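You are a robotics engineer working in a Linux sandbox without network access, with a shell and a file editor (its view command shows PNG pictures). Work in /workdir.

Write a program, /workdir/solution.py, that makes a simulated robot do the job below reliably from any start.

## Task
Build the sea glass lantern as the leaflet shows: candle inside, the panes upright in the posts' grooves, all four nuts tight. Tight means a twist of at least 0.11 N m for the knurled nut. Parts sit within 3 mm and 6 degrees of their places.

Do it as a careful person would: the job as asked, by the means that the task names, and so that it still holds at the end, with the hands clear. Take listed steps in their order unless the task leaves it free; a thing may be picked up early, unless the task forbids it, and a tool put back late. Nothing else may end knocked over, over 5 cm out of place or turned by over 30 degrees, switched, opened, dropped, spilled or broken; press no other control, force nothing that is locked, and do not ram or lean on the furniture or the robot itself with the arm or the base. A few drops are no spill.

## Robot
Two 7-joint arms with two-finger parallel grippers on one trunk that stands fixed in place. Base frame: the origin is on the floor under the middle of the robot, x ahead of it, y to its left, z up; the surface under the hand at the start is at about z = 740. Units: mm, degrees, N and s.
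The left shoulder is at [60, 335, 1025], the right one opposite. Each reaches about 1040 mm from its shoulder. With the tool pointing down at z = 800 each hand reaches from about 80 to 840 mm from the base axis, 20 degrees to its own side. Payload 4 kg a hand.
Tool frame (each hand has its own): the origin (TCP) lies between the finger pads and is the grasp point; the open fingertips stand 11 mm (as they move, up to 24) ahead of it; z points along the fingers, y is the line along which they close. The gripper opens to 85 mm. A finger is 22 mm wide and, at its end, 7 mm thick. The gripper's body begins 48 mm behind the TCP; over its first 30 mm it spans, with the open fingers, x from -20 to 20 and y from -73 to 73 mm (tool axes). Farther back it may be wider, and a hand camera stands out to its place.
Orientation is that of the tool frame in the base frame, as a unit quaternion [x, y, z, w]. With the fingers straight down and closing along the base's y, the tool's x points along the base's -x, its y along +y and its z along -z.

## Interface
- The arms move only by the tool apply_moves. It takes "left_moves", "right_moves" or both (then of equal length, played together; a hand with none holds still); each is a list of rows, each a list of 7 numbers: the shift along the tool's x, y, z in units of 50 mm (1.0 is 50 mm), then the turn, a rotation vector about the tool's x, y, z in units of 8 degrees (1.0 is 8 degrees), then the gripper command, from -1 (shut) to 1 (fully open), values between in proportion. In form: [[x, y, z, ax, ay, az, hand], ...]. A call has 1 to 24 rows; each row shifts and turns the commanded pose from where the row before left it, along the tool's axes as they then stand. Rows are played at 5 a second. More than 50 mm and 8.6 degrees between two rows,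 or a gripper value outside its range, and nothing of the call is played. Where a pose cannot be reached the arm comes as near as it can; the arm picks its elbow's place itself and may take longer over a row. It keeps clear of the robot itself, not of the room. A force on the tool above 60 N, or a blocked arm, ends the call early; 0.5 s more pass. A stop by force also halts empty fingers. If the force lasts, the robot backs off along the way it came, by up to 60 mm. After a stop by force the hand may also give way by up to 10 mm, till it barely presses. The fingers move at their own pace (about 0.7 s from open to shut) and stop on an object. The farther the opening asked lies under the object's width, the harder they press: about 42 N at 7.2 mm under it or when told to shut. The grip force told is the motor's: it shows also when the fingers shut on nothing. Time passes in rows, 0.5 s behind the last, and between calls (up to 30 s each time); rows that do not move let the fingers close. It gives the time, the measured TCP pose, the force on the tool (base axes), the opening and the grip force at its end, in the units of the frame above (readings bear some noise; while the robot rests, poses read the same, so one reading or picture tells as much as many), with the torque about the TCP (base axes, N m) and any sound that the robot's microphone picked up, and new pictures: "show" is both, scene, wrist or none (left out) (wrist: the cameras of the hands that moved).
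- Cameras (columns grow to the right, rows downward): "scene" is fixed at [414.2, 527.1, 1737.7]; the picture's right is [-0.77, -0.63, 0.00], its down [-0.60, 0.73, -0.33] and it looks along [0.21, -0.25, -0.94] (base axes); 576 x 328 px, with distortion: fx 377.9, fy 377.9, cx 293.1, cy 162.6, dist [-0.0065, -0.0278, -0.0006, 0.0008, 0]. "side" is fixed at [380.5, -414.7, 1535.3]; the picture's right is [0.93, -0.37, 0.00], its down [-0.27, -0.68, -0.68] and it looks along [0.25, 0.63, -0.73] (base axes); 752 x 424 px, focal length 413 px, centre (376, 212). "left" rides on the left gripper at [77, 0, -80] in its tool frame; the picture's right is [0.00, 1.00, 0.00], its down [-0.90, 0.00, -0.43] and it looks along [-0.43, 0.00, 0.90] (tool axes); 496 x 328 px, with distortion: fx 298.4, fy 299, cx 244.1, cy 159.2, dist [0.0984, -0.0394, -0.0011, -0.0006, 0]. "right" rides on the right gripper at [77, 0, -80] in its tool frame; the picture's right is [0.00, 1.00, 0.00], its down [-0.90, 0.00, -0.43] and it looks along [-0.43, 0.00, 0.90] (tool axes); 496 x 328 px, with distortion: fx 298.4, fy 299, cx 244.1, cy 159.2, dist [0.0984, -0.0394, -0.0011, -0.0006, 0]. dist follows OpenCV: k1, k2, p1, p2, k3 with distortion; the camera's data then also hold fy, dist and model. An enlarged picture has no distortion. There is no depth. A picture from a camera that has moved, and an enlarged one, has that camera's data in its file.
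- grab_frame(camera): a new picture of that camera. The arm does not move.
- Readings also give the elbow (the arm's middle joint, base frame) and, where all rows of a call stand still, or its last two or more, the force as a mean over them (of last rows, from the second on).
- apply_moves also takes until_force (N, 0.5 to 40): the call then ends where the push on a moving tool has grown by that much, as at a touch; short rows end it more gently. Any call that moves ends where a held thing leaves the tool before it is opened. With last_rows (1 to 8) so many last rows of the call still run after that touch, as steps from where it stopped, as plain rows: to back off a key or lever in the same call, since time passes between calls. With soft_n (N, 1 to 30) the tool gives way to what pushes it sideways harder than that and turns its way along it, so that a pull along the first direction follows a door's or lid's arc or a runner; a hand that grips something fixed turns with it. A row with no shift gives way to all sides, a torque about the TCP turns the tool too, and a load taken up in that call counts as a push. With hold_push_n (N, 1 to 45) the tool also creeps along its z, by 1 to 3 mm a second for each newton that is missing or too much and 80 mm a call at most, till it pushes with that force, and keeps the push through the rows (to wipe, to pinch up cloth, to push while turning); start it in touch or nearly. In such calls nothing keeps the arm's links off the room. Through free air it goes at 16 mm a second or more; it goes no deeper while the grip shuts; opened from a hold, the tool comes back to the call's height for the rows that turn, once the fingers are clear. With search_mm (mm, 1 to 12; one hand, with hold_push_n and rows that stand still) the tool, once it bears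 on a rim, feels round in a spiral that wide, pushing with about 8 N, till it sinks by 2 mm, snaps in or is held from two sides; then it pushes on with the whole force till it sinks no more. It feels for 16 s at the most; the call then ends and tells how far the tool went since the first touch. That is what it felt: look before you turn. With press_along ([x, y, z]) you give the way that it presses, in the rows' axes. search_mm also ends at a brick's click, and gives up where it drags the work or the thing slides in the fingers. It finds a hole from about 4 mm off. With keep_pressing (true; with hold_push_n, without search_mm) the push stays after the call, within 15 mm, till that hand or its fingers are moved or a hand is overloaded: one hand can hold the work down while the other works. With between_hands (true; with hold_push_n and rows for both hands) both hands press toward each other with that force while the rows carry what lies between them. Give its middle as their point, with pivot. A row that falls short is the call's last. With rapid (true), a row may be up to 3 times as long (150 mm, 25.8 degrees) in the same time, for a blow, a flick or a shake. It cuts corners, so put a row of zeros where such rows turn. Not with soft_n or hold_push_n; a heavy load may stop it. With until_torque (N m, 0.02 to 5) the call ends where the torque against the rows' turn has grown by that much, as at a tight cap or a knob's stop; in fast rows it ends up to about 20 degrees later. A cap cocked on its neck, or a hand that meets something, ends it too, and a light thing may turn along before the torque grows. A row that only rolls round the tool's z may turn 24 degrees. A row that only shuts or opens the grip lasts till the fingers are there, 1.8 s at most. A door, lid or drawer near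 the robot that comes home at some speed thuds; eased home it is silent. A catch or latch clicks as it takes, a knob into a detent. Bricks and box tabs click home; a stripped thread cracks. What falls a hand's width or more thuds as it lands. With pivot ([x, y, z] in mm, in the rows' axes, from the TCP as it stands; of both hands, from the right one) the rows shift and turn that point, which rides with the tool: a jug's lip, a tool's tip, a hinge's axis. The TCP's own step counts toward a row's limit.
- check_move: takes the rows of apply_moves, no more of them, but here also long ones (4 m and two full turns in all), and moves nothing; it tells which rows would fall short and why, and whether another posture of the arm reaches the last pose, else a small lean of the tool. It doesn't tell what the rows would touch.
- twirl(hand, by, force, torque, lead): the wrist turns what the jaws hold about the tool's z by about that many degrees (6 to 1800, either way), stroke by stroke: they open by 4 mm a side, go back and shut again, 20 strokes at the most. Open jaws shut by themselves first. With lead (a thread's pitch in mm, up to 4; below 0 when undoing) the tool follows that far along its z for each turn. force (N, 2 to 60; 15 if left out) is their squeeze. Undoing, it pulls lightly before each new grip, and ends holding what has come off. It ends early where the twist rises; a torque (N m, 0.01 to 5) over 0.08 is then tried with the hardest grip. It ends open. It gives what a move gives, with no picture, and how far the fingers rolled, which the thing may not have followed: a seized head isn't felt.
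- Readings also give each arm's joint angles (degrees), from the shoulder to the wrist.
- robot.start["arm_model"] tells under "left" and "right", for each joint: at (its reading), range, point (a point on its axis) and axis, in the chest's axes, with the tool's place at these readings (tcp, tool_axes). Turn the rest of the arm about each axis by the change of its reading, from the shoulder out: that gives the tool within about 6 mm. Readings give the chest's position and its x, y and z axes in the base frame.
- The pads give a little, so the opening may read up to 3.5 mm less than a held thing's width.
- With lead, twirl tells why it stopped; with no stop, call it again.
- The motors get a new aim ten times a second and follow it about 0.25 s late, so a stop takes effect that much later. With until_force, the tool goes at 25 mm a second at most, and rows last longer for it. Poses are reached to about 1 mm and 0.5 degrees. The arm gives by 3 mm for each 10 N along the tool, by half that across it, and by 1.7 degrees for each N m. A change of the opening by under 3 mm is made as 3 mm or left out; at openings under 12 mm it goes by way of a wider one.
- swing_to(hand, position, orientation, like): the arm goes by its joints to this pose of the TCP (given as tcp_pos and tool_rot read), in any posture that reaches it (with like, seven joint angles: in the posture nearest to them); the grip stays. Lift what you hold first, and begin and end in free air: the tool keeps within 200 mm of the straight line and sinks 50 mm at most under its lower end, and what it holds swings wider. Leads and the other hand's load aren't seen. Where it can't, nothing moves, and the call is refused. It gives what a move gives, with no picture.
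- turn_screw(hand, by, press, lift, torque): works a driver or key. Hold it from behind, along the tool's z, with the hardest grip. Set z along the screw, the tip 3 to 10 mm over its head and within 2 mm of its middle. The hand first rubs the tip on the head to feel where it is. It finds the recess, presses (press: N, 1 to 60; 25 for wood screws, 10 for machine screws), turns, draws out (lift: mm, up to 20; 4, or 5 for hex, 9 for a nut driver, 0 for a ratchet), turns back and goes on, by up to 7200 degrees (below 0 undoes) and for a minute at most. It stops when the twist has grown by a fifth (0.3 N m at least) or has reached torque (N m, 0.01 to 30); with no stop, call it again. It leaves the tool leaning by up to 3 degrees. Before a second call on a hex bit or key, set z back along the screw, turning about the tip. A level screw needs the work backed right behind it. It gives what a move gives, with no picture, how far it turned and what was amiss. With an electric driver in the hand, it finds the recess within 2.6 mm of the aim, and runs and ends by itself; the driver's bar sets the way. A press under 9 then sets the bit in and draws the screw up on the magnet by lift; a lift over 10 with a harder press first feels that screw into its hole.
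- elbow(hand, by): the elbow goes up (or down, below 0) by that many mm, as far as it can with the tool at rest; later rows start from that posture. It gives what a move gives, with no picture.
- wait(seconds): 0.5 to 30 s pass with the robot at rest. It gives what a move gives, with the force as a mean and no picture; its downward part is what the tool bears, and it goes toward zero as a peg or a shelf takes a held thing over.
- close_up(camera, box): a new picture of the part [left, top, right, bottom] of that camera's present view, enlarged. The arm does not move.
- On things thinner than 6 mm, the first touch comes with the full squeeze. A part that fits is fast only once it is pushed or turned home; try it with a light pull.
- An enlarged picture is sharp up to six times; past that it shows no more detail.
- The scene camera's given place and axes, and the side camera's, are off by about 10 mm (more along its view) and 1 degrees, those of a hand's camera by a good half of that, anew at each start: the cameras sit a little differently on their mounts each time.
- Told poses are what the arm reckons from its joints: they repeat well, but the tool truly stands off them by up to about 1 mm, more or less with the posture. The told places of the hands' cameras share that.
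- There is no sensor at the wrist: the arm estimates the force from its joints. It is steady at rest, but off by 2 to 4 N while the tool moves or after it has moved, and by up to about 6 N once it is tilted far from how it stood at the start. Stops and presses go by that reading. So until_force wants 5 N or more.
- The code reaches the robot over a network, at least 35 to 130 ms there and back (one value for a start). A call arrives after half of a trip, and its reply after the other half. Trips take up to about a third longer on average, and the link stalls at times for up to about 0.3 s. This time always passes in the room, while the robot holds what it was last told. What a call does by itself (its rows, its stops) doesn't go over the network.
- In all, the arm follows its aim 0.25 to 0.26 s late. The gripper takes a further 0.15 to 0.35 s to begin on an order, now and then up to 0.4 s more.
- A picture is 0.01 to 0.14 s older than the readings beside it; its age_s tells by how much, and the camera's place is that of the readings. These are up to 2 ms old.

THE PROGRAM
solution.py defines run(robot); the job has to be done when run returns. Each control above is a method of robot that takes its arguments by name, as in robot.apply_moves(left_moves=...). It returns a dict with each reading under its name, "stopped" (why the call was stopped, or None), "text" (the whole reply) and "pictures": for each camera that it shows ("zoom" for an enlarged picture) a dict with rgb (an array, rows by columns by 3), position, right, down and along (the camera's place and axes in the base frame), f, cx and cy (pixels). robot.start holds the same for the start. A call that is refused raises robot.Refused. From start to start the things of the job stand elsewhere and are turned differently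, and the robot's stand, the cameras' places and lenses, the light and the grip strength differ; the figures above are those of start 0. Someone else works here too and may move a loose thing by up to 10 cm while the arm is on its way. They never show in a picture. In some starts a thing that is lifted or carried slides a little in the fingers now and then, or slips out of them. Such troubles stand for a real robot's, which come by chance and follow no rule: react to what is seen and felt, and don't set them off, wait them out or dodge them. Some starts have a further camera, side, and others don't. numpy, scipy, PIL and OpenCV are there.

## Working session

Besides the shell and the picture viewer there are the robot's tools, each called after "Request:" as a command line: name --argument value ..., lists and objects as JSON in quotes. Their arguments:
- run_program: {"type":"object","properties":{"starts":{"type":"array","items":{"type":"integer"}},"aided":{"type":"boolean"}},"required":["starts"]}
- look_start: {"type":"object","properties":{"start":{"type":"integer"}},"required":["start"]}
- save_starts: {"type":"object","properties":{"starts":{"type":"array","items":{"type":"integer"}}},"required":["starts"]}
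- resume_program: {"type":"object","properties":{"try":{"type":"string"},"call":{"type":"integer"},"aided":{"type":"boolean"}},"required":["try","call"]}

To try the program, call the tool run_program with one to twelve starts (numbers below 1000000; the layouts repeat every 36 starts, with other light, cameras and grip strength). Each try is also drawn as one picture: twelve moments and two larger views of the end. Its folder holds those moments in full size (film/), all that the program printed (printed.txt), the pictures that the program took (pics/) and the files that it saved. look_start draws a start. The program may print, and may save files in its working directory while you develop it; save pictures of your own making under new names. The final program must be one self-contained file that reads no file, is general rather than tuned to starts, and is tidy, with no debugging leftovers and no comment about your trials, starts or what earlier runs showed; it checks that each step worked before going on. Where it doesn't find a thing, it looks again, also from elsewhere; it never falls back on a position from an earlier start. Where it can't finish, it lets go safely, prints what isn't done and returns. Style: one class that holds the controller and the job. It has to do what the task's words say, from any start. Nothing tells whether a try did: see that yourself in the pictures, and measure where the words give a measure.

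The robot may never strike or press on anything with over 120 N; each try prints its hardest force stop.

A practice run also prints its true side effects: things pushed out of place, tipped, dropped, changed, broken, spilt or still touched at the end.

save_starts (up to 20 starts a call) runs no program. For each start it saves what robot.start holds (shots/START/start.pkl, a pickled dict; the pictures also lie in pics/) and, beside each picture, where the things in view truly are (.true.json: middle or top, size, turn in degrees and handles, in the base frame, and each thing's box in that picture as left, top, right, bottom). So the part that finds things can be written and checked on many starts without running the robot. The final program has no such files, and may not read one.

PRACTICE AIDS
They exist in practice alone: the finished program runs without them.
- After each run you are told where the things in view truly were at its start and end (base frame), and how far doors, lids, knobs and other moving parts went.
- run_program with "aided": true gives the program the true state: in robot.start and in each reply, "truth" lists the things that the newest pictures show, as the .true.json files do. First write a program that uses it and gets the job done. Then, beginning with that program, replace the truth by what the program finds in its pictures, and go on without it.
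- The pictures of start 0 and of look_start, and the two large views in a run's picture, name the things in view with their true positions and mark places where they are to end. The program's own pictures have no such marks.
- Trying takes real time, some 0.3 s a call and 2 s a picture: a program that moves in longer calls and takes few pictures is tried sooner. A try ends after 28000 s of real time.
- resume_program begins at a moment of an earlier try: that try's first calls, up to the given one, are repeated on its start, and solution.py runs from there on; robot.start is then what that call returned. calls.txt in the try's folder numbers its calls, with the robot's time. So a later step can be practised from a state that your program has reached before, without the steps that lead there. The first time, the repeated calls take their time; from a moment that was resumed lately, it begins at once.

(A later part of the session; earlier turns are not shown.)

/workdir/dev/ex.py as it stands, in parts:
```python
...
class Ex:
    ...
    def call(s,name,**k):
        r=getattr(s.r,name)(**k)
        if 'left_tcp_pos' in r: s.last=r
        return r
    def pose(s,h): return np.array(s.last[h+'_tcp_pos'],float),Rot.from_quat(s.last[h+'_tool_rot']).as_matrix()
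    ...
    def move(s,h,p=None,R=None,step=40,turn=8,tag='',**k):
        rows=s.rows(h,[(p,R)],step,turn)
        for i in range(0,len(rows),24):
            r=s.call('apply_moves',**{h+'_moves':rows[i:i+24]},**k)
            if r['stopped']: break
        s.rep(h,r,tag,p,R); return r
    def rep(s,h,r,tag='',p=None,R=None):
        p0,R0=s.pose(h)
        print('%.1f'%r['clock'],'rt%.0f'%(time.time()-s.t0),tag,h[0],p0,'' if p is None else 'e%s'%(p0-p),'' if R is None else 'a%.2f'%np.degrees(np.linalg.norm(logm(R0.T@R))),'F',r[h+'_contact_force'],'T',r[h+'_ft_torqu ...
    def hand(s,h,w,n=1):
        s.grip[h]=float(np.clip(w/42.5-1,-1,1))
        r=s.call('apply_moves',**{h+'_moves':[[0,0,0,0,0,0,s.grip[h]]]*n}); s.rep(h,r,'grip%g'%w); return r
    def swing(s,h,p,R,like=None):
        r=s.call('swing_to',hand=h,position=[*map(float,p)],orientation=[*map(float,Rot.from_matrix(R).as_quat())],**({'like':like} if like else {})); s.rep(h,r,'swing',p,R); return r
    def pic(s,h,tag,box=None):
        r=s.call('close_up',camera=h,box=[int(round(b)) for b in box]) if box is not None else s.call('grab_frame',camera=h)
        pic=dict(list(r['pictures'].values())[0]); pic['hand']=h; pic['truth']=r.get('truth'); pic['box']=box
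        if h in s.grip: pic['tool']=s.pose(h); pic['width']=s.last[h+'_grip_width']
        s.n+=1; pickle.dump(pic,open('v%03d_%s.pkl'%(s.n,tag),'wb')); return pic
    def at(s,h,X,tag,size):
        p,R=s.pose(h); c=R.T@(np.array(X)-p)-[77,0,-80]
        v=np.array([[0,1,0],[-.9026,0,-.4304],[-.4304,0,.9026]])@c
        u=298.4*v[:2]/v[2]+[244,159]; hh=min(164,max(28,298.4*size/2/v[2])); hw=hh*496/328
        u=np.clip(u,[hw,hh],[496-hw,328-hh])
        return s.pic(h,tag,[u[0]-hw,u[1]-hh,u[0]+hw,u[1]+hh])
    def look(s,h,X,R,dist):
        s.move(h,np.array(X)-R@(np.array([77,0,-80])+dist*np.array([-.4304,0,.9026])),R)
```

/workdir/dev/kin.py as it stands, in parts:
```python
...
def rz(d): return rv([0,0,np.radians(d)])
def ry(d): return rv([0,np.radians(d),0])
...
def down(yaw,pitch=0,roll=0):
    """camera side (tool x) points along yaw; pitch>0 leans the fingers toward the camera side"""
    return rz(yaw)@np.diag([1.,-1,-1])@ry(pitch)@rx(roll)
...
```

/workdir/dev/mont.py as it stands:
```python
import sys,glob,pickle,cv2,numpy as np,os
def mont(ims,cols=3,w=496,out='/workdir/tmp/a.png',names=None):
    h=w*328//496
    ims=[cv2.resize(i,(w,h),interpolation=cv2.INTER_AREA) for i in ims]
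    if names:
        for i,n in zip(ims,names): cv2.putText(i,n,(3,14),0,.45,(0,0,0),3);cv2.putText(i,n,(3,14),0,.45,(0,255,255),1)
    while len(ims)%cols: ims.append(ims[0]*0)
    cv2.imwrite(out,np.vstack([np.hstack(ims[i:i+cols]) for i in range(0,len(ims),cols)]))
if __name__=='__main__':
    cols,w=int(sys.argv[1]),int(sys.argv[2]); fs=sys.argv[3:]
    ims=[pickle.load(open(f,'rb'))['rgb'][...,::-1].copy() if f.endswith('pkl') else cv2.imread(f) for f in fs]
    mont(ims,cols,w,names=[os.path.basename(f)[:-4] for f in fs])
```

Request:
run_program --starts '[0]' --aided true

```text
start 0: the program ran to its end; ended at 59 s after 55 calls; force stops 0; side effects: none; picture: runs/005_start0/film.png
truly, at the start (base frame, mm): lantern base middle [594.0, 303.0, 822.0], turned -178.0 degrees; flameless candle middle [746.0, 109.0, 781.0], turned 90.0 degrees; grooved post middle [541.0, 409.0, 802.0], turned -90.0 degrees; grooved post middle [611.0, 409.0, 802.0], turned -90.0 degrees; grooved post middle [681.0, 409.0, 802.0], turned -90.0 degrees; grooved post middle [751.0, 409.0, 802.0], turned -90.0 degrees; blue glass pane middle [681.0, 544.0, 799.0], turned -90.0 degrees; green glass pane middle [611.0, 544.0, 799.0], turned -90.0 degrees; green glass pane middle [751.0, 544.0, 799.0], turned -90.0 degrees; blue glass pane middle [541.0, 544.0, 799.0], turned -90.0 degrees; lantern roof middle [716.0, -11.0, 793.0], turned -90.0 degrees; knurled nut middle [575.0, -169.0, 746.0], turned 119.0 degrees; knurled nut middle [481.0, -103.0, 758.0], turned -63.0 degrees; knurled nut middle [483.0, 115.0, 758.0], turned 81.0 degrees; knurled nut middle [411.0, 64.0, 746.0], turned 52.0 degrees
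truly, at the end (base frame, mm): lantern base middle [594.0, 303.0, 822.0], turned -178.0 degrees; flameless candle middle [746.0, 109.0, 781.0], turned 90.0 degrees; grooved post middle [541.0, 409.0, 802.0], turned -90.0 degrees; grooved post middle [611.0, 409.0, 802.0], turned -90.0 degrees; grooved post middle [681.0, 409.0, 802.0], turned -90.0 degrees; grooved post middle [751.0, 409.0, 802.0], turned -90.0 degrees; blue glass pane middle [681.0, 544.0, 799.0], turned -90.0 degrees; green glass pane middle [611.0, 544.0, 799.0], turned -90.0 degrees; green glass pane middle [751.0, 544.0, 799.0], turned -90.0 degrees; blue glass pane middle [541.0, 544.0, 799.0], turned -90.0 degrees; lantern roof middle [716.0, -11.0, 793.0], turned -90.0 degrees; knurled nut middle [575.0, -169.0, 746.0], turned 119.0 degrees; knurled nut middle [481.0, -103.0, 758.0], turned -63.0 degrees; knurled nut middle [483.0, 115.0, 758.0], turned 81.0 degrees; knurled nut middle [411.0, 64.0, 746.0], turned 52.0 degrees; lantern work board middle [646.0, 244.0, 757.0], turned -90.0 degrees
0]"]
34.9 rt32  l [506.5 544.2 902.4] e[0.1  0.2  0.46] a0.12 F [0.0, 0.8, -1.0] T [0.01, -0.15, 0.05] w 84.8 0.1 q [-57  27 -31 112   2  22  30]  ["left joints allow a turn about the tool's z of: [210.0, -260.0]"]
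37.6 rt35  l [523.3 591.7 885.9] e[-0.15 -0.51 -0.9 ] a0.35 F [-1.6, 0.7, -0.6] T [-0.14, -0.33, 0.23] w 84.8 0.0 q [-75  69 -62  67  12  77  99]  ["left joints allow a turn about the tool's z of: [100.0, -320.0]"]
39.3 rt37  l [499.7 544.1 999.7] e[-0.3  0.1 -0.3]  F [-1.3, 0.5, -1.6] T [-0.02, -0.3, 0.03] w 84.8 0.1 q [-78  57 -68  73   7  80  92]  ["left joints allow a turn about the tool's z of: [120.0, -310.0]"]
43.0 rt39  l [559.3 303.2 968. ] e[-1.31  0.2   1.07] a0.58 F [0.4, 0.6, -0.5] T [-0.05, -0.16, 0.15] w 84.8 0.0 q [ -3  16  -8 110   7  30  -9]  ["left joints allow a turn about the tool's z of: [240.0, -230.0]"]
45.7 rt43  l [514.6 265.5 921.7] e[19.12 16.5  21.02] a10.82 F [0.1, 0.8, 0.1] T [-0.11, -0.05, 0.09] w 84.8 0.1 q [ 47  21  40 145   5 -30 -20]  ['left hand out of reach, approached as far as the arm can: row 4 (row 4: joint 4 at its end (1 is at the shoulder); short by 11.0 mm and 4.0 degrees)', "left joints allow a turn about the tool's z of: [230.0, -250.0]"]
48.0 rt45  r [685.  -25.1 917.7] e[-0.35  0.19  0.76] a0.32 F [-1.6, -1.2, -0.1] T [0.17, -0.16, 0.1] w 85.1 0.0 q [24 42 -4 74  6 39 -5]  ["right joints allow a turn about the tool's z of: [210.0, -210.0]"]
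50.4 rt48  r [615.9 -10.5 838.4] e[-0.11  0.5   0.26] a0.27 F [-2.4, -2.0, 0.5] T [0.27, -0.03, 0.47] w 85.1 0.1 q [ 86  71  59 112 -20 -19 -53]  ["right joints allow a turn about the tool's z of: [290.0, -260.0]"]
52.1 rt50  r [ 549.9 -149.5  900. ] e[-0.1  0.5  0. ]  F [-2.3, -2.2, -0.1] T [0.32, -0.16, 0.32] w 85.1 0.0 q [ 81  56  60 140  -7 -44 -51]  ["right joints allow a turn about the tool's z of: [230.0, -260.0]"]
53.8 rt51  r [ 540.6 -168.8  787.9] e[0.37 0.2  0.96] a0.41 F [-0.6, -1.1, 0.4] T [0.08, -0.1, 0.14] w 85.1 0.1 q [ 37  39  17 119  27   1 -53]  ["right joints allow a turn about the tool's z of: [320.0, -360.0]"]
55.4 rt53  r [ 557.8 -169.6  798.2] e[-0.46 -0.6  -0.16] a0.00 F [-1.0, -0.2, 0.0] T [0.04, -0.22, -0.11] w 85.1 0.0 q [  9  46 -15  89  15  48 -29]  ["right joints allow a turn about the tool's z of: [200.0, -240.0]"]
58.3 rt56  r [ 533.9 -193.   764.3] e[ 0.11 -0.21 -0.58] a0.50 F [-2.9, -2.7, 1.0] T [0.32, 0.02, 0.15] w 85.1 0.1 q [  5  59   3 140  25 -74   6]  ["right joints allow a turn about the tool's z of: [310.0, -260.0]"]
```

```bash
cd /workdir; head -22 runs/005_start0/printed.txt | cut -c1-330; python3 dev/mont.py 3 496 runs/005_start0/v00[1-9]* runs/005_start0/v01[0-2]*
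```

```text
8.8 rt5 swing l [ 450.   449.6 1000. ] e[ 0.  -0.4  0. ] a0.26 F [-0.3, 1.0, -1.1] T [-0.09, -0.13, 0.11] w 85.1 0.0 q [-17  16   0  96   0  68  17]  []
17.3 rt12 swing r [ 520.  -150.   979.7] e[ 0.   0.  -0.3] a0.23 F [-0.8, -0.8, 0.4] T [0.15, -0.14, 0.1] w 85.1 0.0 q [ 22  28   1  82  -1  70 -21]  []
dict_keys(['stopped', 'text', 'taken', 'truth', 'pictures']) taken
18.3 rt13 grip85 l [ 449.9  449.6 1000. ]   F [-0.5, 1.1, -1.2] T [-0.08, -0.16, 0.09] w 85.1 0.1 q [-17  16   0  96   0  68  17]  ["left joints allow a turn about the tool's z of: [170.0, -260.0]"]
20.1 rt15 grip40 l [ 449.9  449.6 1000. ]   F [-0.6, 1.0, -1.2] T [-0.07, -0.16, 0.1] w 40.0 0.1 q [-17  16   0  96   0  68  17]  ["left joints allow a turn about the tool's z of: [170.0, -260.0]"]
21.5 rt17 grip20 l [ 449.9  449.6 1000. ]   F [-0.5, 1.0, -1.2] T [-0.06, -0.16, 0.09] w 19.9 0.1 q [-17  16   0  96   0  68  17]  ["left joints allow a turn about the tool's z of: [170.0, -260.0]"]
23.0 rt19 grip0 l [ 449.9  449.6 1000. ]   F [-0.5, 1.0, -1.1] T [-0.07, -0.14, 0.08] w 0.0 33.8 q [-17  16   0  96   0  68  17]  ["left joints allow a turn about the tool's z of: [170.0, -260.0]"]
25.0 rt21 grip85 l [ 449.9  449.6 1000. ]   F [-0.5, 1.0, -1.2] T [-0.09, -0.15, 0.09] w 84.8 0.0 q [-17  16   0  96   0  68  17]  ["left joints allow a turn about the tool's z of: [170.0, -260.0]"]
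26.7 rt22  l [506.4 408.6 877. ] e[ 0.26 -0.4   0.06] a0.17 F [-1.2, 1.2, 0.1] T [-0.11, -0.23, -0.02] w 84.8 0.2 q [-22  21 -10 125 -13  10  26]  ["left joints allow a turn about the tool's z of: [230.0, -260.0]"]
28.7 rt25  l [499.7 409.3 863.1] e[0.83 0.3  3.22] a3.98 F [-0.5, -0.1, -0.8] T [0.23, -0.29, 0.11] w 84.8 0.1 q [-53  39 -45 145 -12 -39  38]  ['left hand out of reach, approached as far as the arm can: row 4 (row 4: joint 4 at its end (1 is at the shoulder); short by 3.0 mm and 4.0 degrees)', "left joints allow a turn about th
29.6 rt26  l [500.  409.5 863.3] e[41.51  0.5   3.18] a13.96 F [-0.3, 0.3, -0.6] T [0.19, -0.26, 0.1] w 84.8 0.1 q [-53  39 -45 145 -12 -39  38]  ['left hand out of reach, approached as far as the arm can: row 1 (row 1: joint 4 at its end (1 is at the shoulder); short by 21.0 mm and 7.0 degrees)', "left joints allow a turn about
31.2 rt29  l [498.8 413.8 862.4] e[  40.31 -130.2     4.28] a13.59 F [0.2, 0.1, -0.9] T [0.09, -0.26, 0.16] w 84.8 0.0 q [-60  45 -56 145 -22 -43  52]  ['left hand out of reach, approached as far as the arm can: row 1 (row 1: joint 4 at its end (1 is at the shoulder); short by 31.0 mm and 3.0 degrees)', "left joints allow a turn
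33.7 rt31  l [500.8 543.5 980.2] e[ 0.8 -0.5  0.2]  F [-0.8, 0.7, 0.4] T [-0.01, -0.12, -0.09] w 84.8 0.1 q [-94  29 -67 124 -14   5  54]  ["left joints allow a turn about the tool's z of: [210.0, -290.0]"]
34.9 rt32  l [506.5 544.2 902.4] e[0.1  0.2  0.46] a0.12 F [0.0, 0.8, -1.0] T [0.01, -0.15, 0.05] w 84.8 0.1 q [-57  27 -31 112   2  22  30]  ["left joints allow a turn about the tool's z of: [210.0, -260.0]"]
37.6 rt35  l [523.3 591.7 885.9] e[-0.15 -0.51 -0.9 ] a0.35 F [-1.6, 0.7, -0.6] T [-0.14, -0.33, 0.23] w 84.8 0.0 q [-75  69 -62  67  12  77  99]  ["left joints allow a turn about the tool's z of: [100.0, -320.0]"]
39.3 rt37  l [499.7 544.1 999.7] e[-0.3  0.1 -0.3]  F [-1.3, 0.5, -1.6] T [-0.02, -0.3, 0.03] w 84.8 0.1 q [-78  57 -68  73   7  80  92]  ["left joints allow a turn about the tool's z of: [120.0, -310.0]"]
43.0 rt39  l [559.3 303.2 968. ] e[-1.31  0.2   1.07] a0.58 F [0.4, 0.6, -0.5] T [-0.05, -0.16, 0.15] w 84.8 0.0 q [ -3  16  -8 110   7  30  -9]  ["left joints allow a turn about the tool's z of: [240.0, -230.0]"]
45.7 rt43  l [514.6 265.5 921.7] e[19.12 16.5  21.02] a10.82 F [0.1, 0.8, 0.1] T [-0.11, -0.05, 0.09] w 84.8 0.1 q [ 47  21  40 145   5 -30 -20]  ['left hand out of reach, approached as far as the arm can: row 4 (row 4: joint 4 at its end (1 is at the shoulder); short by 11.0 mm and 4.0 degrees)', "left joints allow a turn about
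48.0 rt45  r [685.  -25.1 917.7] e[-0.35  0.19  0.76] a0.32 F [-1.6, -1.2, -0.1] T [0.17, -0.16, 0.1] w 85.1 0.0 q [24 42 -4 74  6 39 -5]  ["right joints allow a turn about the tool's z of: [210.0, -210.0]"]
50.4 rt48  r [615.9 -10.5 838.4] e[-0.11  0.5   0.26] a0.27 F [-2.4, -2.0, 0.5] T [0.27, -0.03, 0.47] w 85.1 0.1 q [ 86  71  59 112 -20 -19 -53]  ["right joints allow a turn about the tool's z of: [290.0, -260.0]"]
52.1 rt50  r [ 549.9 -149.5  900. ] e[-0.1  0.5  0. ]  F [-2.3, -2.2, -0.1] T [0.32, -0.16, 0.32] w 85.1 0.0 q [ 81  56  60 140  -7 -44 -51]  ["right joints allow a turn about the tool's z of: [230.0, -260.0]"]
53.8 rt51  r [ 540.6 -168.8  787.9] e[0.37 0.2  0.96] a0.41 F [-0.6, -1.1, 0.4] T [0.08, -0.1, 0.14] w 85.1 0.1 q [ 37  39  17 119  27   1 -53]  ["right joints allow a turn about the tool's z of: [320.0, -360.0]"]
```

View /workdir/tmp/a.png

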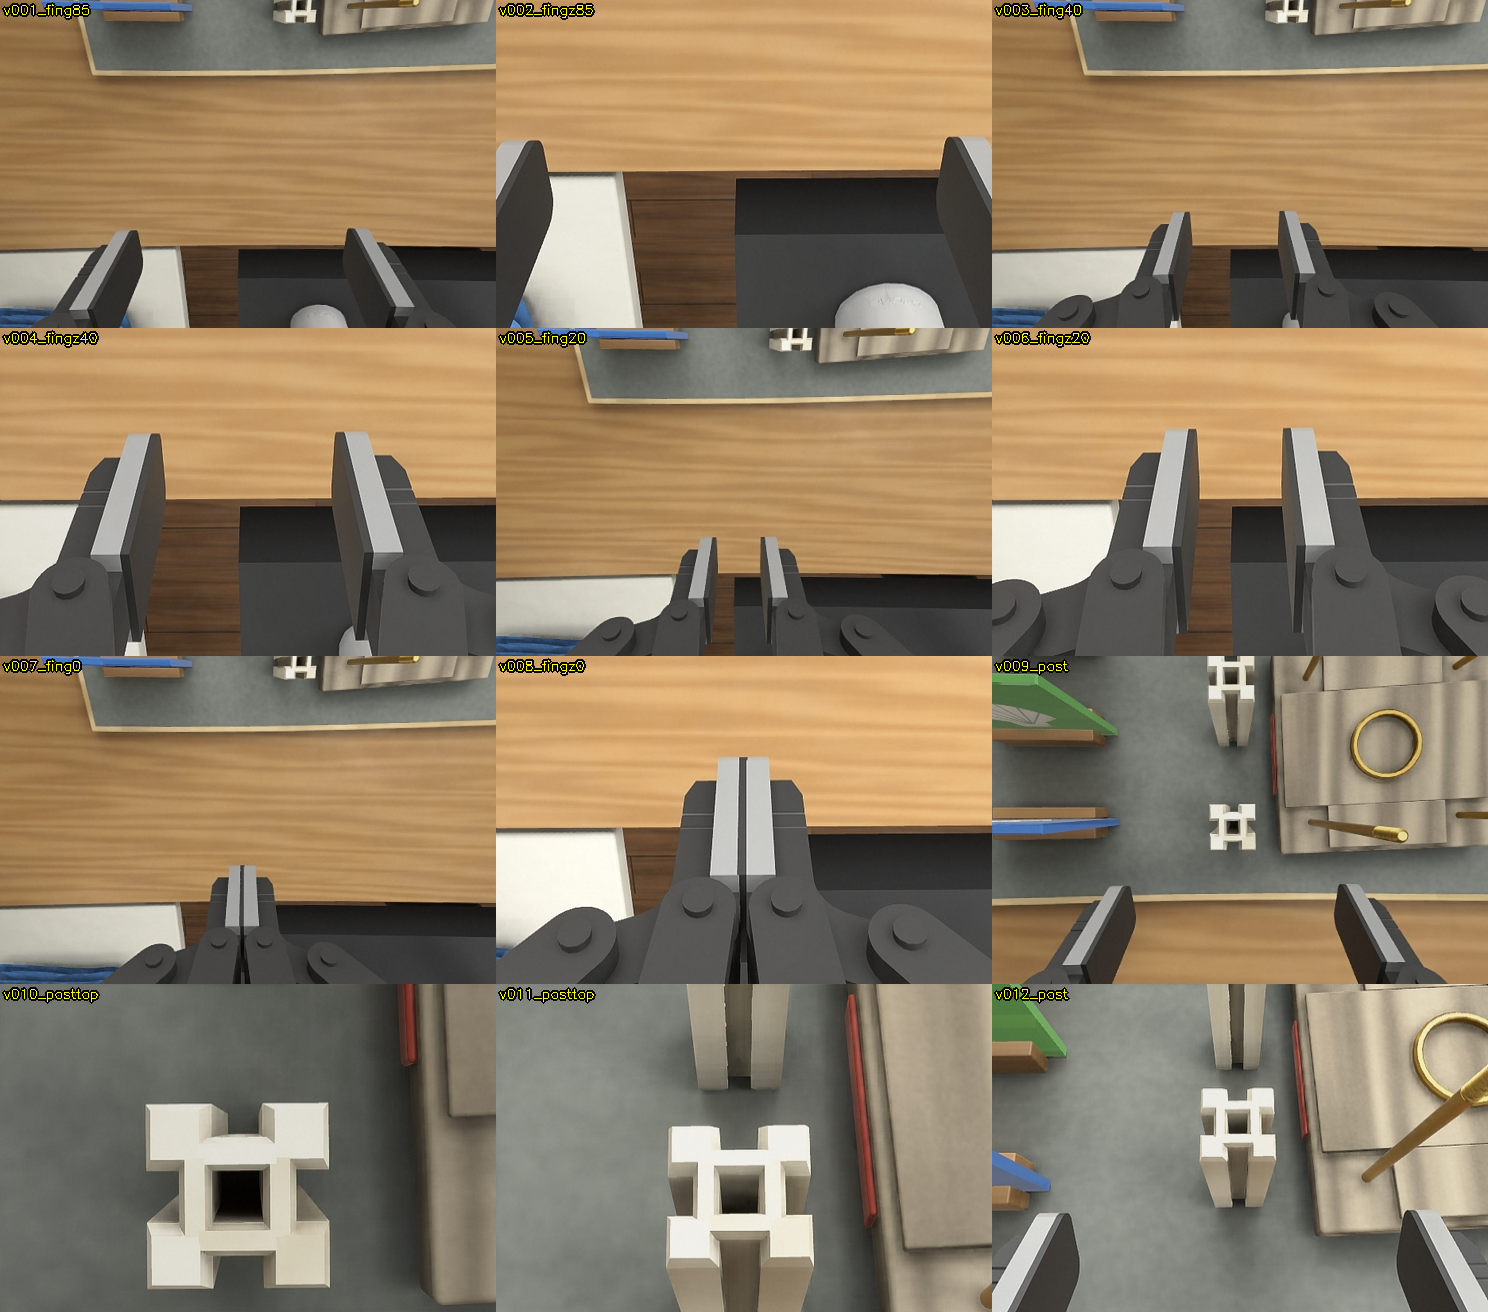

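```bash
cd /workdir; python3 dev/mont.py 3 496 runs/005_start0/v01[5-9]* runs/005_start0/v02[0-9]*
```

```text
(no output)
```

View /workdir/tmp/a.png

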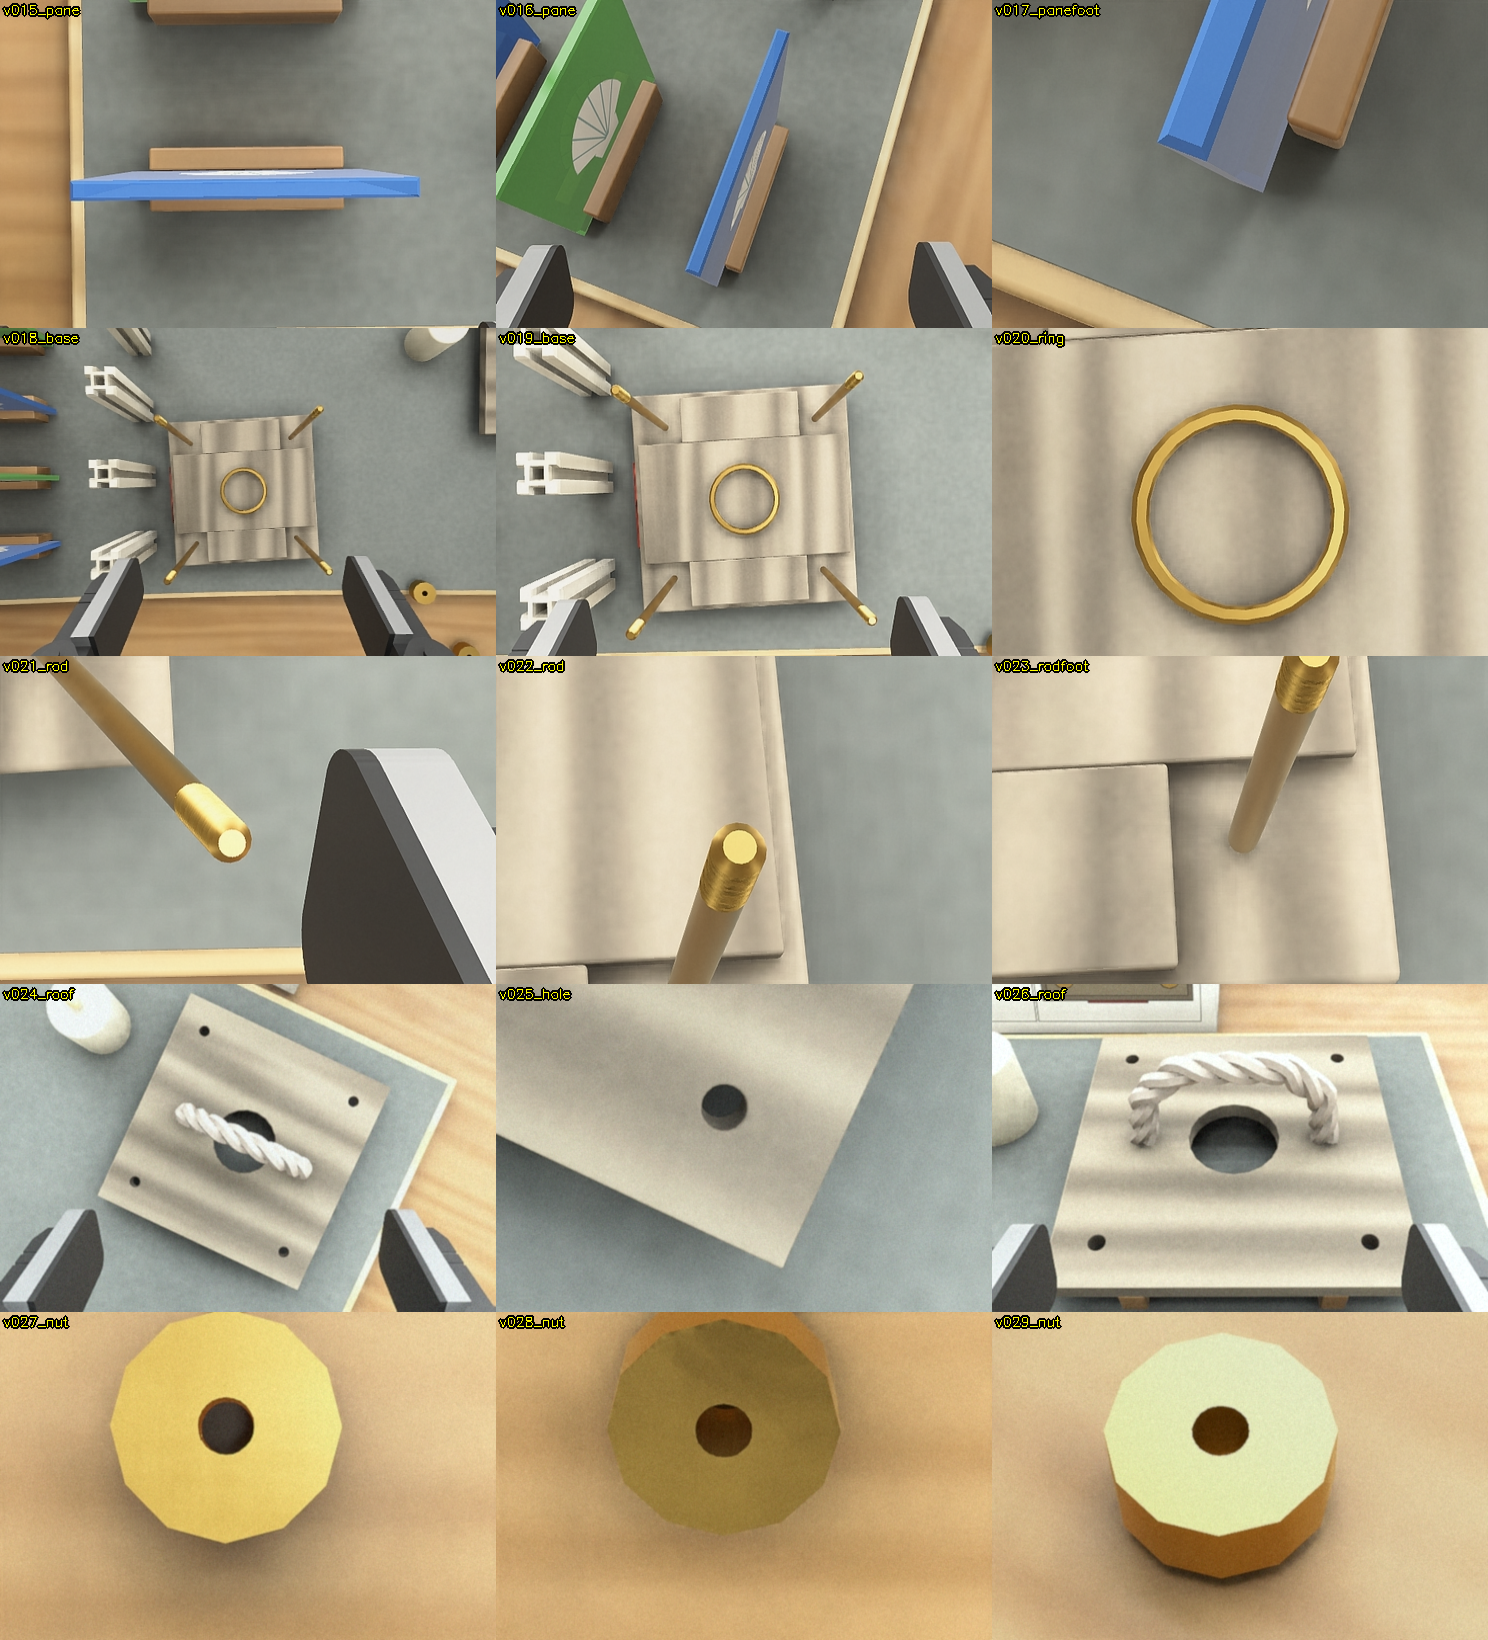

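```bash
cd /workdir; cat >> dev/ex.py <<'EOF'
    def truth(s,name=None,near=None,show=True):
        out={}
        for c in ('side','scene'):
            for t in s.call('grab_frame',camera=c)['truth']: out[(t['name'],tuple(t['centre']))]=t
        ts=[t for t in out.values() if name is None or name in t['name']]
        if near is not None: ts=sorted(ts,key=lambda t:np.linalg.norm(np.array(t['centre'])[:len(near)]-near))[:1]
        if show:
            for t in ts: print('   TRUE',{k:v for k,v in t.items() if k not in ('size',)})
        return ts
    def pick(s,h,p,R,w,up,wg=0,top=1000):
        p=np.array(p,float); s.grip[h]=w/42.5-1
        s.move(h,[p[0]-10,p[1],up],R); s.move(h,p+[0,0,35],R); s.move(h,p,R,step=5,until_force=8,tag='down'); s.hand(h,wg); s.move(h,p+[0,0,30],R,step=8,tag='lift'); s.move(h,[p[0]-20,p[1],top],R)
EOF
cat > solution.py <<'EOF'
import sys; sys.path.insert(0,'/workdir/dev')
from ex import *
def run(robot):
    e=Ex(robot); h='left'
    e.move('right',[350,-400,1050])
    e.swing('left',[500,400,1020],down(0),[-15,20,0,95,0,65,15])
    b=e.truth('base')[0]; B=np.array(b['centre']); B[2]=0; by=b['yaw']+180
    c=np.array(e.truth('candle')[0]['centre']); c[2]=0
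    Z=lambda z:np.array([0,0,z])
    R=down(0,15); ax=R[:,2]
    e.pick(h,c+Z(785)-ax*10,R,56,950,top=960)
    e.pic(h,'candle')
    R=down(by,15); ax=R[:,2]
    e.move(h,B+Z(950)-ax*10,R); e.move(h,B+Z(825)-ax*10,R); e.pic(h,'candle2'); e.move(h,B+Z(795)-ax*10,R,step=3,until_force=8,tag='set')
    e.hand(h,50); e.move(h,B+Z(950)-ax*10); e.truth('candle')
    posts=sorted([t['centre'] for t in e.truth('post',show=False)])
    for P,(i,j) in zip(posts,[(1,1),(1,-1),(-1,1),(-1,-1)]):
        R=down(0,15); ax=R[:,2]; P=np.array([P[0],P[1],0])
        e.pick(h,P+Z(842)-ax*12,R,30,950,top=1005)
        rod=B+rz(by)@[52*i,52*j,0]
        R=down(by,15); ax=R[:,2]; o=Z(90)-ax*12
        e.move(h,rod+Z(905)+o,R); e.move(h,rod+Z(896)+o,R); e.pic(h,'post'); e.at(h,rod+Z(894),'postz',40)
        r=e.move(h,rod+Z(880)+o,R,step=2,until_force=6,tag='enter')
        if r['stopped']:
            r=e.call('apply_moves',left_moves=[[0,0,0,0,0,0,-1]]*3,hold_push_n=6,search_mm=4,press_along=[*map(float,R.T@[0,0,-1])]); e.rep(h,r,'search')
            rod=e.pose(h)[0]-o; rod[2]=0
        e.move(h,rod+Z(760)+o,R,step=5,until_force=10,tag='seat')
        e.hand(h,30); e.move(h,rod+Z(850)+o,R); e.truth('post',rod[:2])
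    e.truth('base')
    e.look(h,B+Z(870),down(0,25),200); e.pic(h,'posts')
    panes=sorted([t['centre'] for t in e.truth('pane',show=False)])
    for P,a,yw in zip(panes,[90,0,-90,180],[0,-90,0,-90]):
        R=down(-90,30); ax=R[:,2]; P=np.array([P[0],P[1],0])
        e.pick(h,P+Z(835)-ax*12,R,20,950,top=1000)
        rod=B+rz(by+a)@[52,0,0]
        R=down(by+yw,30); ax=R[:,2]; o=Z(83)-ax*12
        e.move(h,rod+Z(905)+o,R); e.move(h,rod+Z(878)+o,R); e.pic(h,'pane')
        r=e.move(h,rod+Z(855)+o,R,step=2,until_force=6,tag='enter')
        if r['stopped']:
            r=e.call('apply_moves',left_moves=[[0,0,0,0,0,0,-1]]*3,hold_push_n=6,search_mm=4,press_along=[*map(float,R.T@[0,0,-1])]); e.rep(h,r,'search')
            rod=e.pose(h)[0]-o; rod[2]=0
        e.move(h,rod+Z(760)+o,R,step=5,until_force=10,tag='seat')
        e.hand(h,20); e.move(h,rod+Z(860)+o,R); e.truth('pane',rod[:2])
    e.look(h,B+Z(870),down(0,25),200); e.pic(h,'panes')
    P=np.array(e.truth('roof')[0]['centre']);P[2]=0
    R=rz(0)@ry(-8)@down(-90,25); ax=R[:,2]
    e.pick(h,P+Z(815)-ax*10,R,35,930,top=965)
    e.truth('roof'); e.pic(h,'roof')
    R=rz(by+90)@R; ax=R[:,2]; o=Z(51)-ax*10
    e.move(h,B+Z(905)+o,R); e.move(h,B+Z(896)+o,R); e.pic(h,'roof'); e.truth('roof')
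    r=e.move(h,B+Z(860)+o,R,step=2,until_force=8,tag='enter')
    e.truth('roof'); e.pic(h,'roof')
    e.hand(h,35); e.move(h,B+Z(930)+o,R); e.truth('roof')
    e.look(h,B+Z(880),down(0,25),230); e.pic(h,'roofon')
EOF
```

```text
(no output)
```

Request:
run_program --starts '[0]' --aided true

```text
start 0: the program ran to its end; ended at 262 s after 182 calls; force stops 0; side effects: none; picture: runs/006_start0/film.png
truly, at the start (base frame, mm): lantern base middle [594.0, 303.0, 822.0], turned -178.0 degrees; flameless candle middle [746.0, 109.0, 781.0], turned 90.0 degrees; grooved post middle [541.0, 409.0, 802.0], turned -90.0 degrees; grooved post middle [611.0, 409.0, 802.0], turned -90.0 degrees; grooved post middle [681.0, 409.0, 802.0], turned -90.0 degrees; grooved post middle [751.0, 409.0, 802.0], turned -90.0 degrees; blue glass pane middle [681.0, 544.0, 799.0], turned -90.0 degrees; green glass pane middle [611.0, 544.0, 799.0], turned -90.0 degrees; green glass pane middle [751.0, 544.0, 799.0], turned -90.0 degrees; blue glass pane middle [541.0, 544.0, 799.0], turned -90.0 degrees; lantern roof middle [716.0, -11.0, 793.0], turned -90.0 degrees; knurled nut middle [575.0, -169.0, 746.0], turned 119.0 degrees; knurled nut middle [481.0, -103.0, 758.0], turned -63.0 degrees; knurled nut middle [483.0, 115.0, 758.0], turned 81.0 degrees; knurled nut middle [411.0, 64.0, 746.0], turned 52.0 degrees
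truly, at the end (base frame, mm): lantern base middle [581.0, 262.0, 822.0], turned 172.0 degrees; flameless candle middle [580.0, 261.0, 805.0], turned 80.0 degrees; grooved post middle [640.0, 305.0, 822.0], turned -95.0 degrees; grooved post middle [625.0, 202.0, 822.0], turned -101.0 degrees; grooved post middle [536.0, 320.0, 822.0], turned -100.0 degrees; grooved post middle [521.0, 218.0, 822.0], turned -98.0 degrees; blue glass pane middle [373.0, 215.0, 742.0], turned 106.0 degrees; green glass pane middle [632.0, 254.0, 823.0], turned -98.0 degrees; green glass pane middle [751.0, 544.0, 799.0], turned -90.0 degrees; blue glass pane middle [587.0, 312.0, 823.0], turned -8.0 degrees; lantern roof middle [593.0, 296.0, 918.0], turned 2.0 degrees; knurled nut middle [575.0, -169.0, 746.0], turned 119.0 degrees; knurled nut middle [481.0, -103.0, 758.0], turned -63.0 degrees; knurled nut middle [483.0, 115.0, 758.0], turned 81.0 degrees; knurled nut middle [411.0, 64.0, 746.0], turned 52.0 degrees; lantern work board middle [646.0, 244.0, 757.0], turned -90.0 degrees
53.9] e[-0.24  0.07 -0.07] a0.42 F [-0.2, 1.3, -3.0] T [-0.15, -0.14, -0.02] w 12.0 42.0 q [  2  67 -51  52  30  56  58]  ["left joints allow a turn about the tool's z of: [130.0, -270.0]"]
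251.8 rt288  l [694.7  -6.2 965.3] e[-0.04  0.57  0.3 ] a0.13 F [-0.5, 0.7, -2.3] T [-0.2, -0.06, -0.01] w 12.0 41.6 q [  2  58 -53  49  27  67  57]  ["left joints allow a turn about the tool's z of: [130.0, -260.0]"]
   TRUE {'name': 'lantern roof', 'centre': [697.0, -11.0, 934.0], 'yaw': -90.0, 'tilt': 0, 'foot_top_z': [905.0, 964.0]}
255.2 rt293  l [588.7 300.1 963.2] e[-1.12 -1.49 -1.77] a0.44 F [-0.7, -0.3, -1.3] T [0.02, -0.34, 0.12] w 12.0 41.6 q [  1  21 -12 104  30  36 -33]  ["left joints allow a turn about the tool's z of: [240.0, -220.0]"]
256.0 rt293  l [590.2 302.8 955.1] e[ 0.38  1.21 -0.87] a0.51 F [-1.1, 0.9, -1.5] T [-0.09, -0.39, 0.22] w 12.0 41.8 q [  2  22 -11 104  31  35 -34]  ["left joints allow a turn about the tool's z of: [240.0, -220.0]"]
   TRUE {'name': 'lantern roof', 'centre': [595.0, 304.0, 924.0], 'yaw': 2.0, 'tilt': 1, 'foot_top_z': [895.0, 954.0]}
258.4 rt298 enter l [590.2 301.4 952.3] e[ 0.38 -0.19 32.33] a0.14 F [0.3, -0.4, -1.1] T [0.25, -0.25, 0.27] w 12.0 42.2 q [  2  22 -11 105  31  34 -34] stopped in row 7 (left hand): the force on the tool changed by as much as was asked; the commanded pose now lies on the row's line, as far along as the tool got ["left joints allow a turn about the tool's z of: [240.0, -220.0]", "stopped in row 7 (left hand): the force on the tool changed by as much as was asked; the commanded pose now lies on the row's line, as far along as the tool got"]
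   TRUE {'name': 'lantern roof', 'centre': [595.0, 303.0, 921.0], 'yaw': 2.0, 'tilt': 1, 'foot_top_z': [891.0, 950.0]}
260.0 rt302 grip35 l [589.5 302.2 952.3]   F [0.4, -0.8, -0.2] T [0.19, -0.11, 0.26] w 35.6 0.3 q [  2  22 -11 105  31  34 -34]  ["left joints allow a turn about the tool's z of: [240.0, -220.0]"]
260.8 rt303  l [590.2 302.1 989.8] e[ 0.38  0.51 -0.17] a0.14 F [0.4, -0.1, 0.0] T [0.12, -0.09, 0.18] w 35.6 0.0 q [  0  19 -13 101  27  40 -30]  ["left joints allow a turn about the tool's z of: [230.0, -220.0]"]
   TRUE {'name': 'lantern roof', 'centre': [593.0, 296.0, 918.0], 'yaw': 2.0, 'tilt': 18, 'foot_top_z': [865.0, 970.0]}
262.0 rt304  l [ 560.   301.8 1005. ] e[-0.01 -1.2   0.06] a0.23 F [-0.4, 0.3, -1.2] T [0.09, -0.23, 0.15] w 35.6 0.0 q [-12  14 -20 105  12  38 -15]  ["left joints allow a turn about the tool's z of: [240.0, -230.0]"]
```

```bash
cd /workdir; python3 - <<'EOF'
import re
s=open('dev/ex.py').read()
s=s.replace("r['stopped'] or '',[l for l in r['text'].split('\\n') if not l.startswith(('left_','right_','clock','chest'))])","' | '.join(l.replace('the force on the tool changed by as much as was asked','TOUCH').split('; the commanded')[0] for l in r['text'].split('\\n') if not l.startswith(('left_','right_','clock','chest','left joints','right joints'))))")
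open('dev/ex.py','w').write(s)
EOF
grep -E "TRUE|enter|seat|set|search|grip0|stopped|reach|sound|heard" runs/006_start0/printed.txt | sed -E 's/\["left joints[^"]*"//; s/the force on the tool changed by as much as was asked; the commanded pose now lies on the row.s line, as far along as the tool got/TOUCH/g; s/ q \[[^]]*\]//; s/, "stopped.*//; s/ T \[[^]]*\]//; s/  +/ /g' | cut -c1-260
```

```text
 TRUE {'name': 'lantern base', 'centre': [594.0, 303.0, 822.0], 'yaw': -178.0, 'tilt': 0, 'foot_top_z': [752.0, 892.0]}
 TRUE {'name': 'flameless candle', 'centre': [746.0, 109.0, 781.0], 'yaw': 90.0, 'tilt': 0, 'foot_top_z': [752.0, 810.0]}
21.0 rt16 grip0 l [743.6 109.2 794.6] F [-1.1, -0.4, -0.5] w 38.1 41.4 ]
31.2 rt27 set l [591.8 303. 818.7] e[ 0.39 0.09 14.04] a0.21 F [-0.9, 0.6, 0.4] w 38.1 41.5 stopped in row 9 (left hand): TOUCH 
 TRUE {'name': 'flameless candle', 'centre': [594.0, 303.0, 805.0], 'yaw': 92.0, 'tilt': 0, 'foot_top_z': [776.0, 834.0]}
40.1 rt36 grip0 l [537.6 409.1 853.8] F [-0.1, 0.3, 0.2] w 22.1 41.9 ]
48.0 rt46 enter l [640.9 357.2 982.2] e[-0.15 0.53 0.61] a0.11 F [-0.3, -0.7, -0.2] w 22.1 41.7 ]
53.5 rt54 seat l [641.7 356.8 876.3] e[ 0.65 0.13 14.71] a0.13 F [-1.2, -1.7, 1.0] w 22.1 42.2 stopped in row 24 (left hand): TOUCH 
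 TRUE {'name': 'grooved post', 'centre': [645.0, 357.0, 822.0], 'yaw': -88.0, 'tilt': 0, 'foot_top_z': [772.0, 872.0]}
61.7 rt61 grip0 l [607.4 409.3 854.2] F [-0.7, 0.7, -0.4] w 22.1 41.8 ]
69.4 rt69 enter l [645.1 252.6 981.7] e[ 0.42 -0.14 0.11] a0.11 F [-0.8, 0.5, 0.1] w 22.1 42.1 ]
75.2 rt78 seat l [644. 252.1 874.2] e[-0.68 -0.64 12.61] a0.11 F [0.9, 0.4, 0.4] w 22.1 42.6 stopped in row 24 (left hand): TOUCH 
 TRUE {'name': 'grooved post', 'centre': [648.0, 252.0, 822.0], 'yaw': -88.0, 'tilt': 0, 'foot_top_z': [772.0, 872.0]}
83.7 rt86 grip0 l [676.8 408.2 853. ] F [0.3, -0.4, 0.9] w 22.1 41.9 ]
91.5 rt96 enter l [537.4 352.8 981.6] e[ 0.29 -0.25 0.01] a0.35 F [-1.1, -1.1, -0.6] w 22.1 41.8 ]
97.3 rt105 seat l [536. 353.1 872.9] e[-1.11 0.05 11.31] a0.16 F [0.1, -1.5, -0.1] w 22.1 41.1 stopped in row 24 (left hand): TOUCH 
 TRUE {'name': 'grooved post', 'centre': [539.0, 354.0, 822.0], 'yaw': -88.0, 'tilt': 0, 'foot_top_z': [772.0, 872.0]}
106.3 rt113 grip0 l [747.9 408.8 853.1] F [0.5, 0.2, 0.1] w 22.1 42.2 ]
114.7 rt122 enter l [540.7 249.4 981.3] e[-0.04 0.29 -0.29] a0.07 F [1.5, 0.0, -0.2] w 22.1 41.9 ]
120.2 rt131 seat l [540.5 248.7 873. ] e[-0.24 -0.41 11.41] a0.27 F [0.2, 0.7, 1.2] w 22.1 41.8 stopped in row 24 (left hand): TOUCH 
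 TRUE {'name': 'grooved post', 'centre': [543.0, 250.0, 822.0], 'yaw': -88.0, 'tilt': 0, 'foot_top_z': [772.0, 872.0]}
 TRUE {'name': 'lantern base', 'centre': [594.0, 304.0, 822.0], 'yaw': -178.0, 'tilt': 0, 'foot_top_z': [752.0, 892.0]}
132.1 rt141 grip0 l [541.3 549.8 845.3] F [-2.1, -0.3, -1.0] w 4.8 39.8 ]
142.4 rt153 enter l [586. 354.3 947.4] e[-0.19 -0.46 -0.99] a0.23 F [-0.1, 0.5, -0.6] w 4.8 39.4 ]
146.8 rt159 seat l [585.4 354. 869.3] e[-0.79 -0.76 15.91] a0.29 F [-0.8, 0.9, -0.1] w 4.8 39.4 stopped in row 19 (left hand): TOUCH 
 TRUE {'name': 'blue glass pane', 'centre': [591.0, 354.0, 823.0], 'yaw': 2.0, 'tilt': 0, 'foot_top_z': [776.0, 871.0]}
156.9 rt170 grip0 l [611.8 550.3 845.3] F [-1.3, 1.1, -1.6] w 5.3 39.0 ]
165.8 rt182 enter l [646.3 310.7 947.7] e[ 0.54 -0.11 -0.69] a0.32 F [-0.8, 1.0, -3.0] w 4.8 40.0 ]
170.1 rt190 seat l [646.5 310. 869.1] e[ 0.74 -0.81 15.71] a0.19 F [-0.9, 0.7, -0.5] w 4.8 39.2 stopped in row 19 (left hand): TOUCH 
 TRUE {'name': 'green glass pane', 'centre': [646.0, 304.0, 823.0], 'yaw': -88.0, 'tilt': 0, 'foot_top_z': [776.0, 871.0]}
175.4 rt195 l [669.3 539.8 950.3] e[ -1.7 -10.2 0.3] a0.36 F [-0.4, 0.1, -0.7] w 19.9 0.1 ['left hand out of reach, approached as far as the arm can: row 7 (row 7: joint 4, 6 at its end (1 is at the shoulder); short by 10.0 mm and 0.0 degrees)', "left joints a
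181.6 rt200 grip0 l [680.7 549.6 845.2] F [-1.0, 1.1, 0.2] w 4.8 39.4 ]
188.3 rt209 l [668.6 549.7 946.5] e[ 7.6 -0.3 -53.5] a0.98 F [-0.8, 1.4, -2.9] w 4.8 39.6 ['left hand out of reach, approached as far as the arm can: row 3 (row 3: joint 4, 6 at its end (1 is at the shoulder); short by 22.0 mm and 1.0 degrees)', "left joints a
195.0 rt218 enter l [590.6 250.7 967.6] e[ 0.78 -0.12 19.21] a0.64 F [0.3, 1.3, 0.1] w 4.8 39.5 stopped in row 6 (left hand): TOUCH 
212.2 rt252 search l [591.3 250.7 966.8] F [-1.5, 2.3, 4.7] w 4.8 39.9 , 'the left tool went since the first touch: [0.5, 0.2, -0.3]']
213.4 rt255 seat l [591.6 250.2 966.9] e[ 0.3 -0.5 113.51] a0.78 F [-0.2, 0.7, 1.7] w 4.8 39.6 stopped in row 3 (left hand): TOUCH 
 TRUE {'name': 'green glass pane', 'centre': [633.0, 253.0, 823.0], 'yaw': -98.0, 'tilt': 0, 'foot_top_z': [776.0, 871.0]}
219.6 rt261 l [720.2 510.2 949.1] e[-20.8 -39.8 -0.9] a12.47 F [-0.9, 0.3, -0.8] w 19.9 0.0 ['left hand out of reach, approached as far as the arm can: row 11 (row 11: joint 4 at its end (1 is at the shoulder); short by 17.0 mm and 5.0 degrees)', "left joints 
220.5 rt262 l [720.6 510.7 946.1] e[-30.4 -39.3 65.71] a12.05 F [-2.4, 1.3, -1.2] w 19.9 0.1 ['left hand out of reach, approached as far as the arm can: row 1 (row 1: joint 4 at its end (1 is at the shoulder); short by 25.0 mm and 4.0 degrees)', "left joints a
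221.7 rt263 down l [722. 514.1 937.9] e[-29. -35.9 92.51] a11.17 F [-1.2, -1.1, -0.4] w 19.9 0.0 ['left hand out of reach, approached as far as the arm can: row 3 (row 3: joint 4 at its end (1 is at the shoulder); short by 6.0 mm and 1.0 degrees)', "left joint
222.9 rt263 grip0 l [721.9 513.2 937.2] F [-0.8, -0.2, -0.6] w 0.0 33.8 ]
223.7 rt264 lift l [721.2 514.4 933.9] e[-29.8 -35.6 58.51] a10.65 F [-1.3, 0.5, -0.9] w 0.0 34.2 ['left hand out of reach, approached as far as the arm can: row 1 (row 1: joint 4 at its end (1 is at the shoulder); short by 5.0 mm and 1.0 degrees)', "left join
224.8 rt265 l [720.9 515.2 935.3] e[-10.1 -34.8 -64.7] a10.65 F [-0.4, 0.0, -2.2] w 0.0 33.1 ['left hand out of reach, approached as far as the arm can: row 1 (row 1: joint 4 at its end (1 is at the shoulder); short by 36.0 mm and 5.0 degrees)', "left joints a
231.5 rt270 enter l [542.5 307.3 948.7] e[0.68 0.12 0.31] a0.29 F [-0.6, -0.2, -2.1] w 0.0 33.9 ]
235.2 rt274 seat l [541.7 304.1 888.4] e[-0.12 -3.08 35.01] a0.31 F [-1.4, -0.2, -1.4] w 0.0 33.6 stopped in row 15 (left hand): TOUCH 
 TRUE {'name': 'blue glass pane', 'centre': [587.0, 312.0, 823.0], 'yaw': -8.0, 'tilt': 0, 'foot_top_z': [776.0, 871.0]}
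 TRUE {'name': 'lantern roof', 'centre': [716.0, -11.0, 793.0], 'yaw': -90.0, 'tilt': 0, 'foot_top_z': [764.0, 821.0]}
249.2 rt286 grip0 l [714.7 -6.2 824.3] F [-1.5, 0.2, -0.5] w 12.0 41.9 ]
 TRUE {'name': 'lantern roof', 'centre': [697.0, -11.0, 934.0], 'yaw': -90.0, 'tilt': 0, 'foot_top_z': [905.0, 964.0]}
 TRUE {'name': 'lantern roof', 'centre': [595.0, 304.0, 924.0], 'yaw': 2.0, 'tilt': 1, 'foot_top_z': [895.0, 954.0]}
258.4 rt298 enter l [590.2 301.4 952.3] e[ 0.38 -0.19 32.33] a0.14 F [0.3, -0.4, -1.1] w 12.0 42.2 stopped in row 7 (left hand): TOUCH 
 TRUE {'name': 'lantern roof', 'centre': [595.0, 303.0, 921.0], 'yaw': 2.0, 'tilt': 1, 'foot_top_z': [891.0, 950.0]}
 TRUE {'name': 'lantern roof', 'centre': [593.0, 296.0, 918.0], 'yaw': 2.0, 'tilt': 18, 'foot_top_z': [865.0, 970.0]}
```

```bash
cd /workdir; ls runs/006_start0/*.pkl | tr '\n' ' ' | sed 's#runs/006_start0/##g'; cd runs/006_start0; python3 ../../dev/mont.py 3 496 v001* v002* v003* v004* v009* v011* v012* v013* v014* v017* v018* v020*; awk '$2>168 && $2<176' calls.txt
```

```text
v001_candle.pkl v002_candle2.pkl v003_post.pkl v004_postz.pkl v005_post.pkl v006_postz.pkl v007_post.pkl v008_postz.pkl v009_post.pkl v010_postz.pkl v011_posts.pkl v012_pane.pkl v013_pane.pkl v014_pane.pkl v015_pane.pkl v016_panes.pkl v017_roof.pkl v018_roof.pkl v019_roof.pkl v020_roofon.pkl 119 170.1 s apply_moves
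120 171.5 s apply_moves
121 172.7 s apply_moves
122 172.8 s grab_frame
123 173.0 s grab_frame
124 175.4 s apply_moves
```

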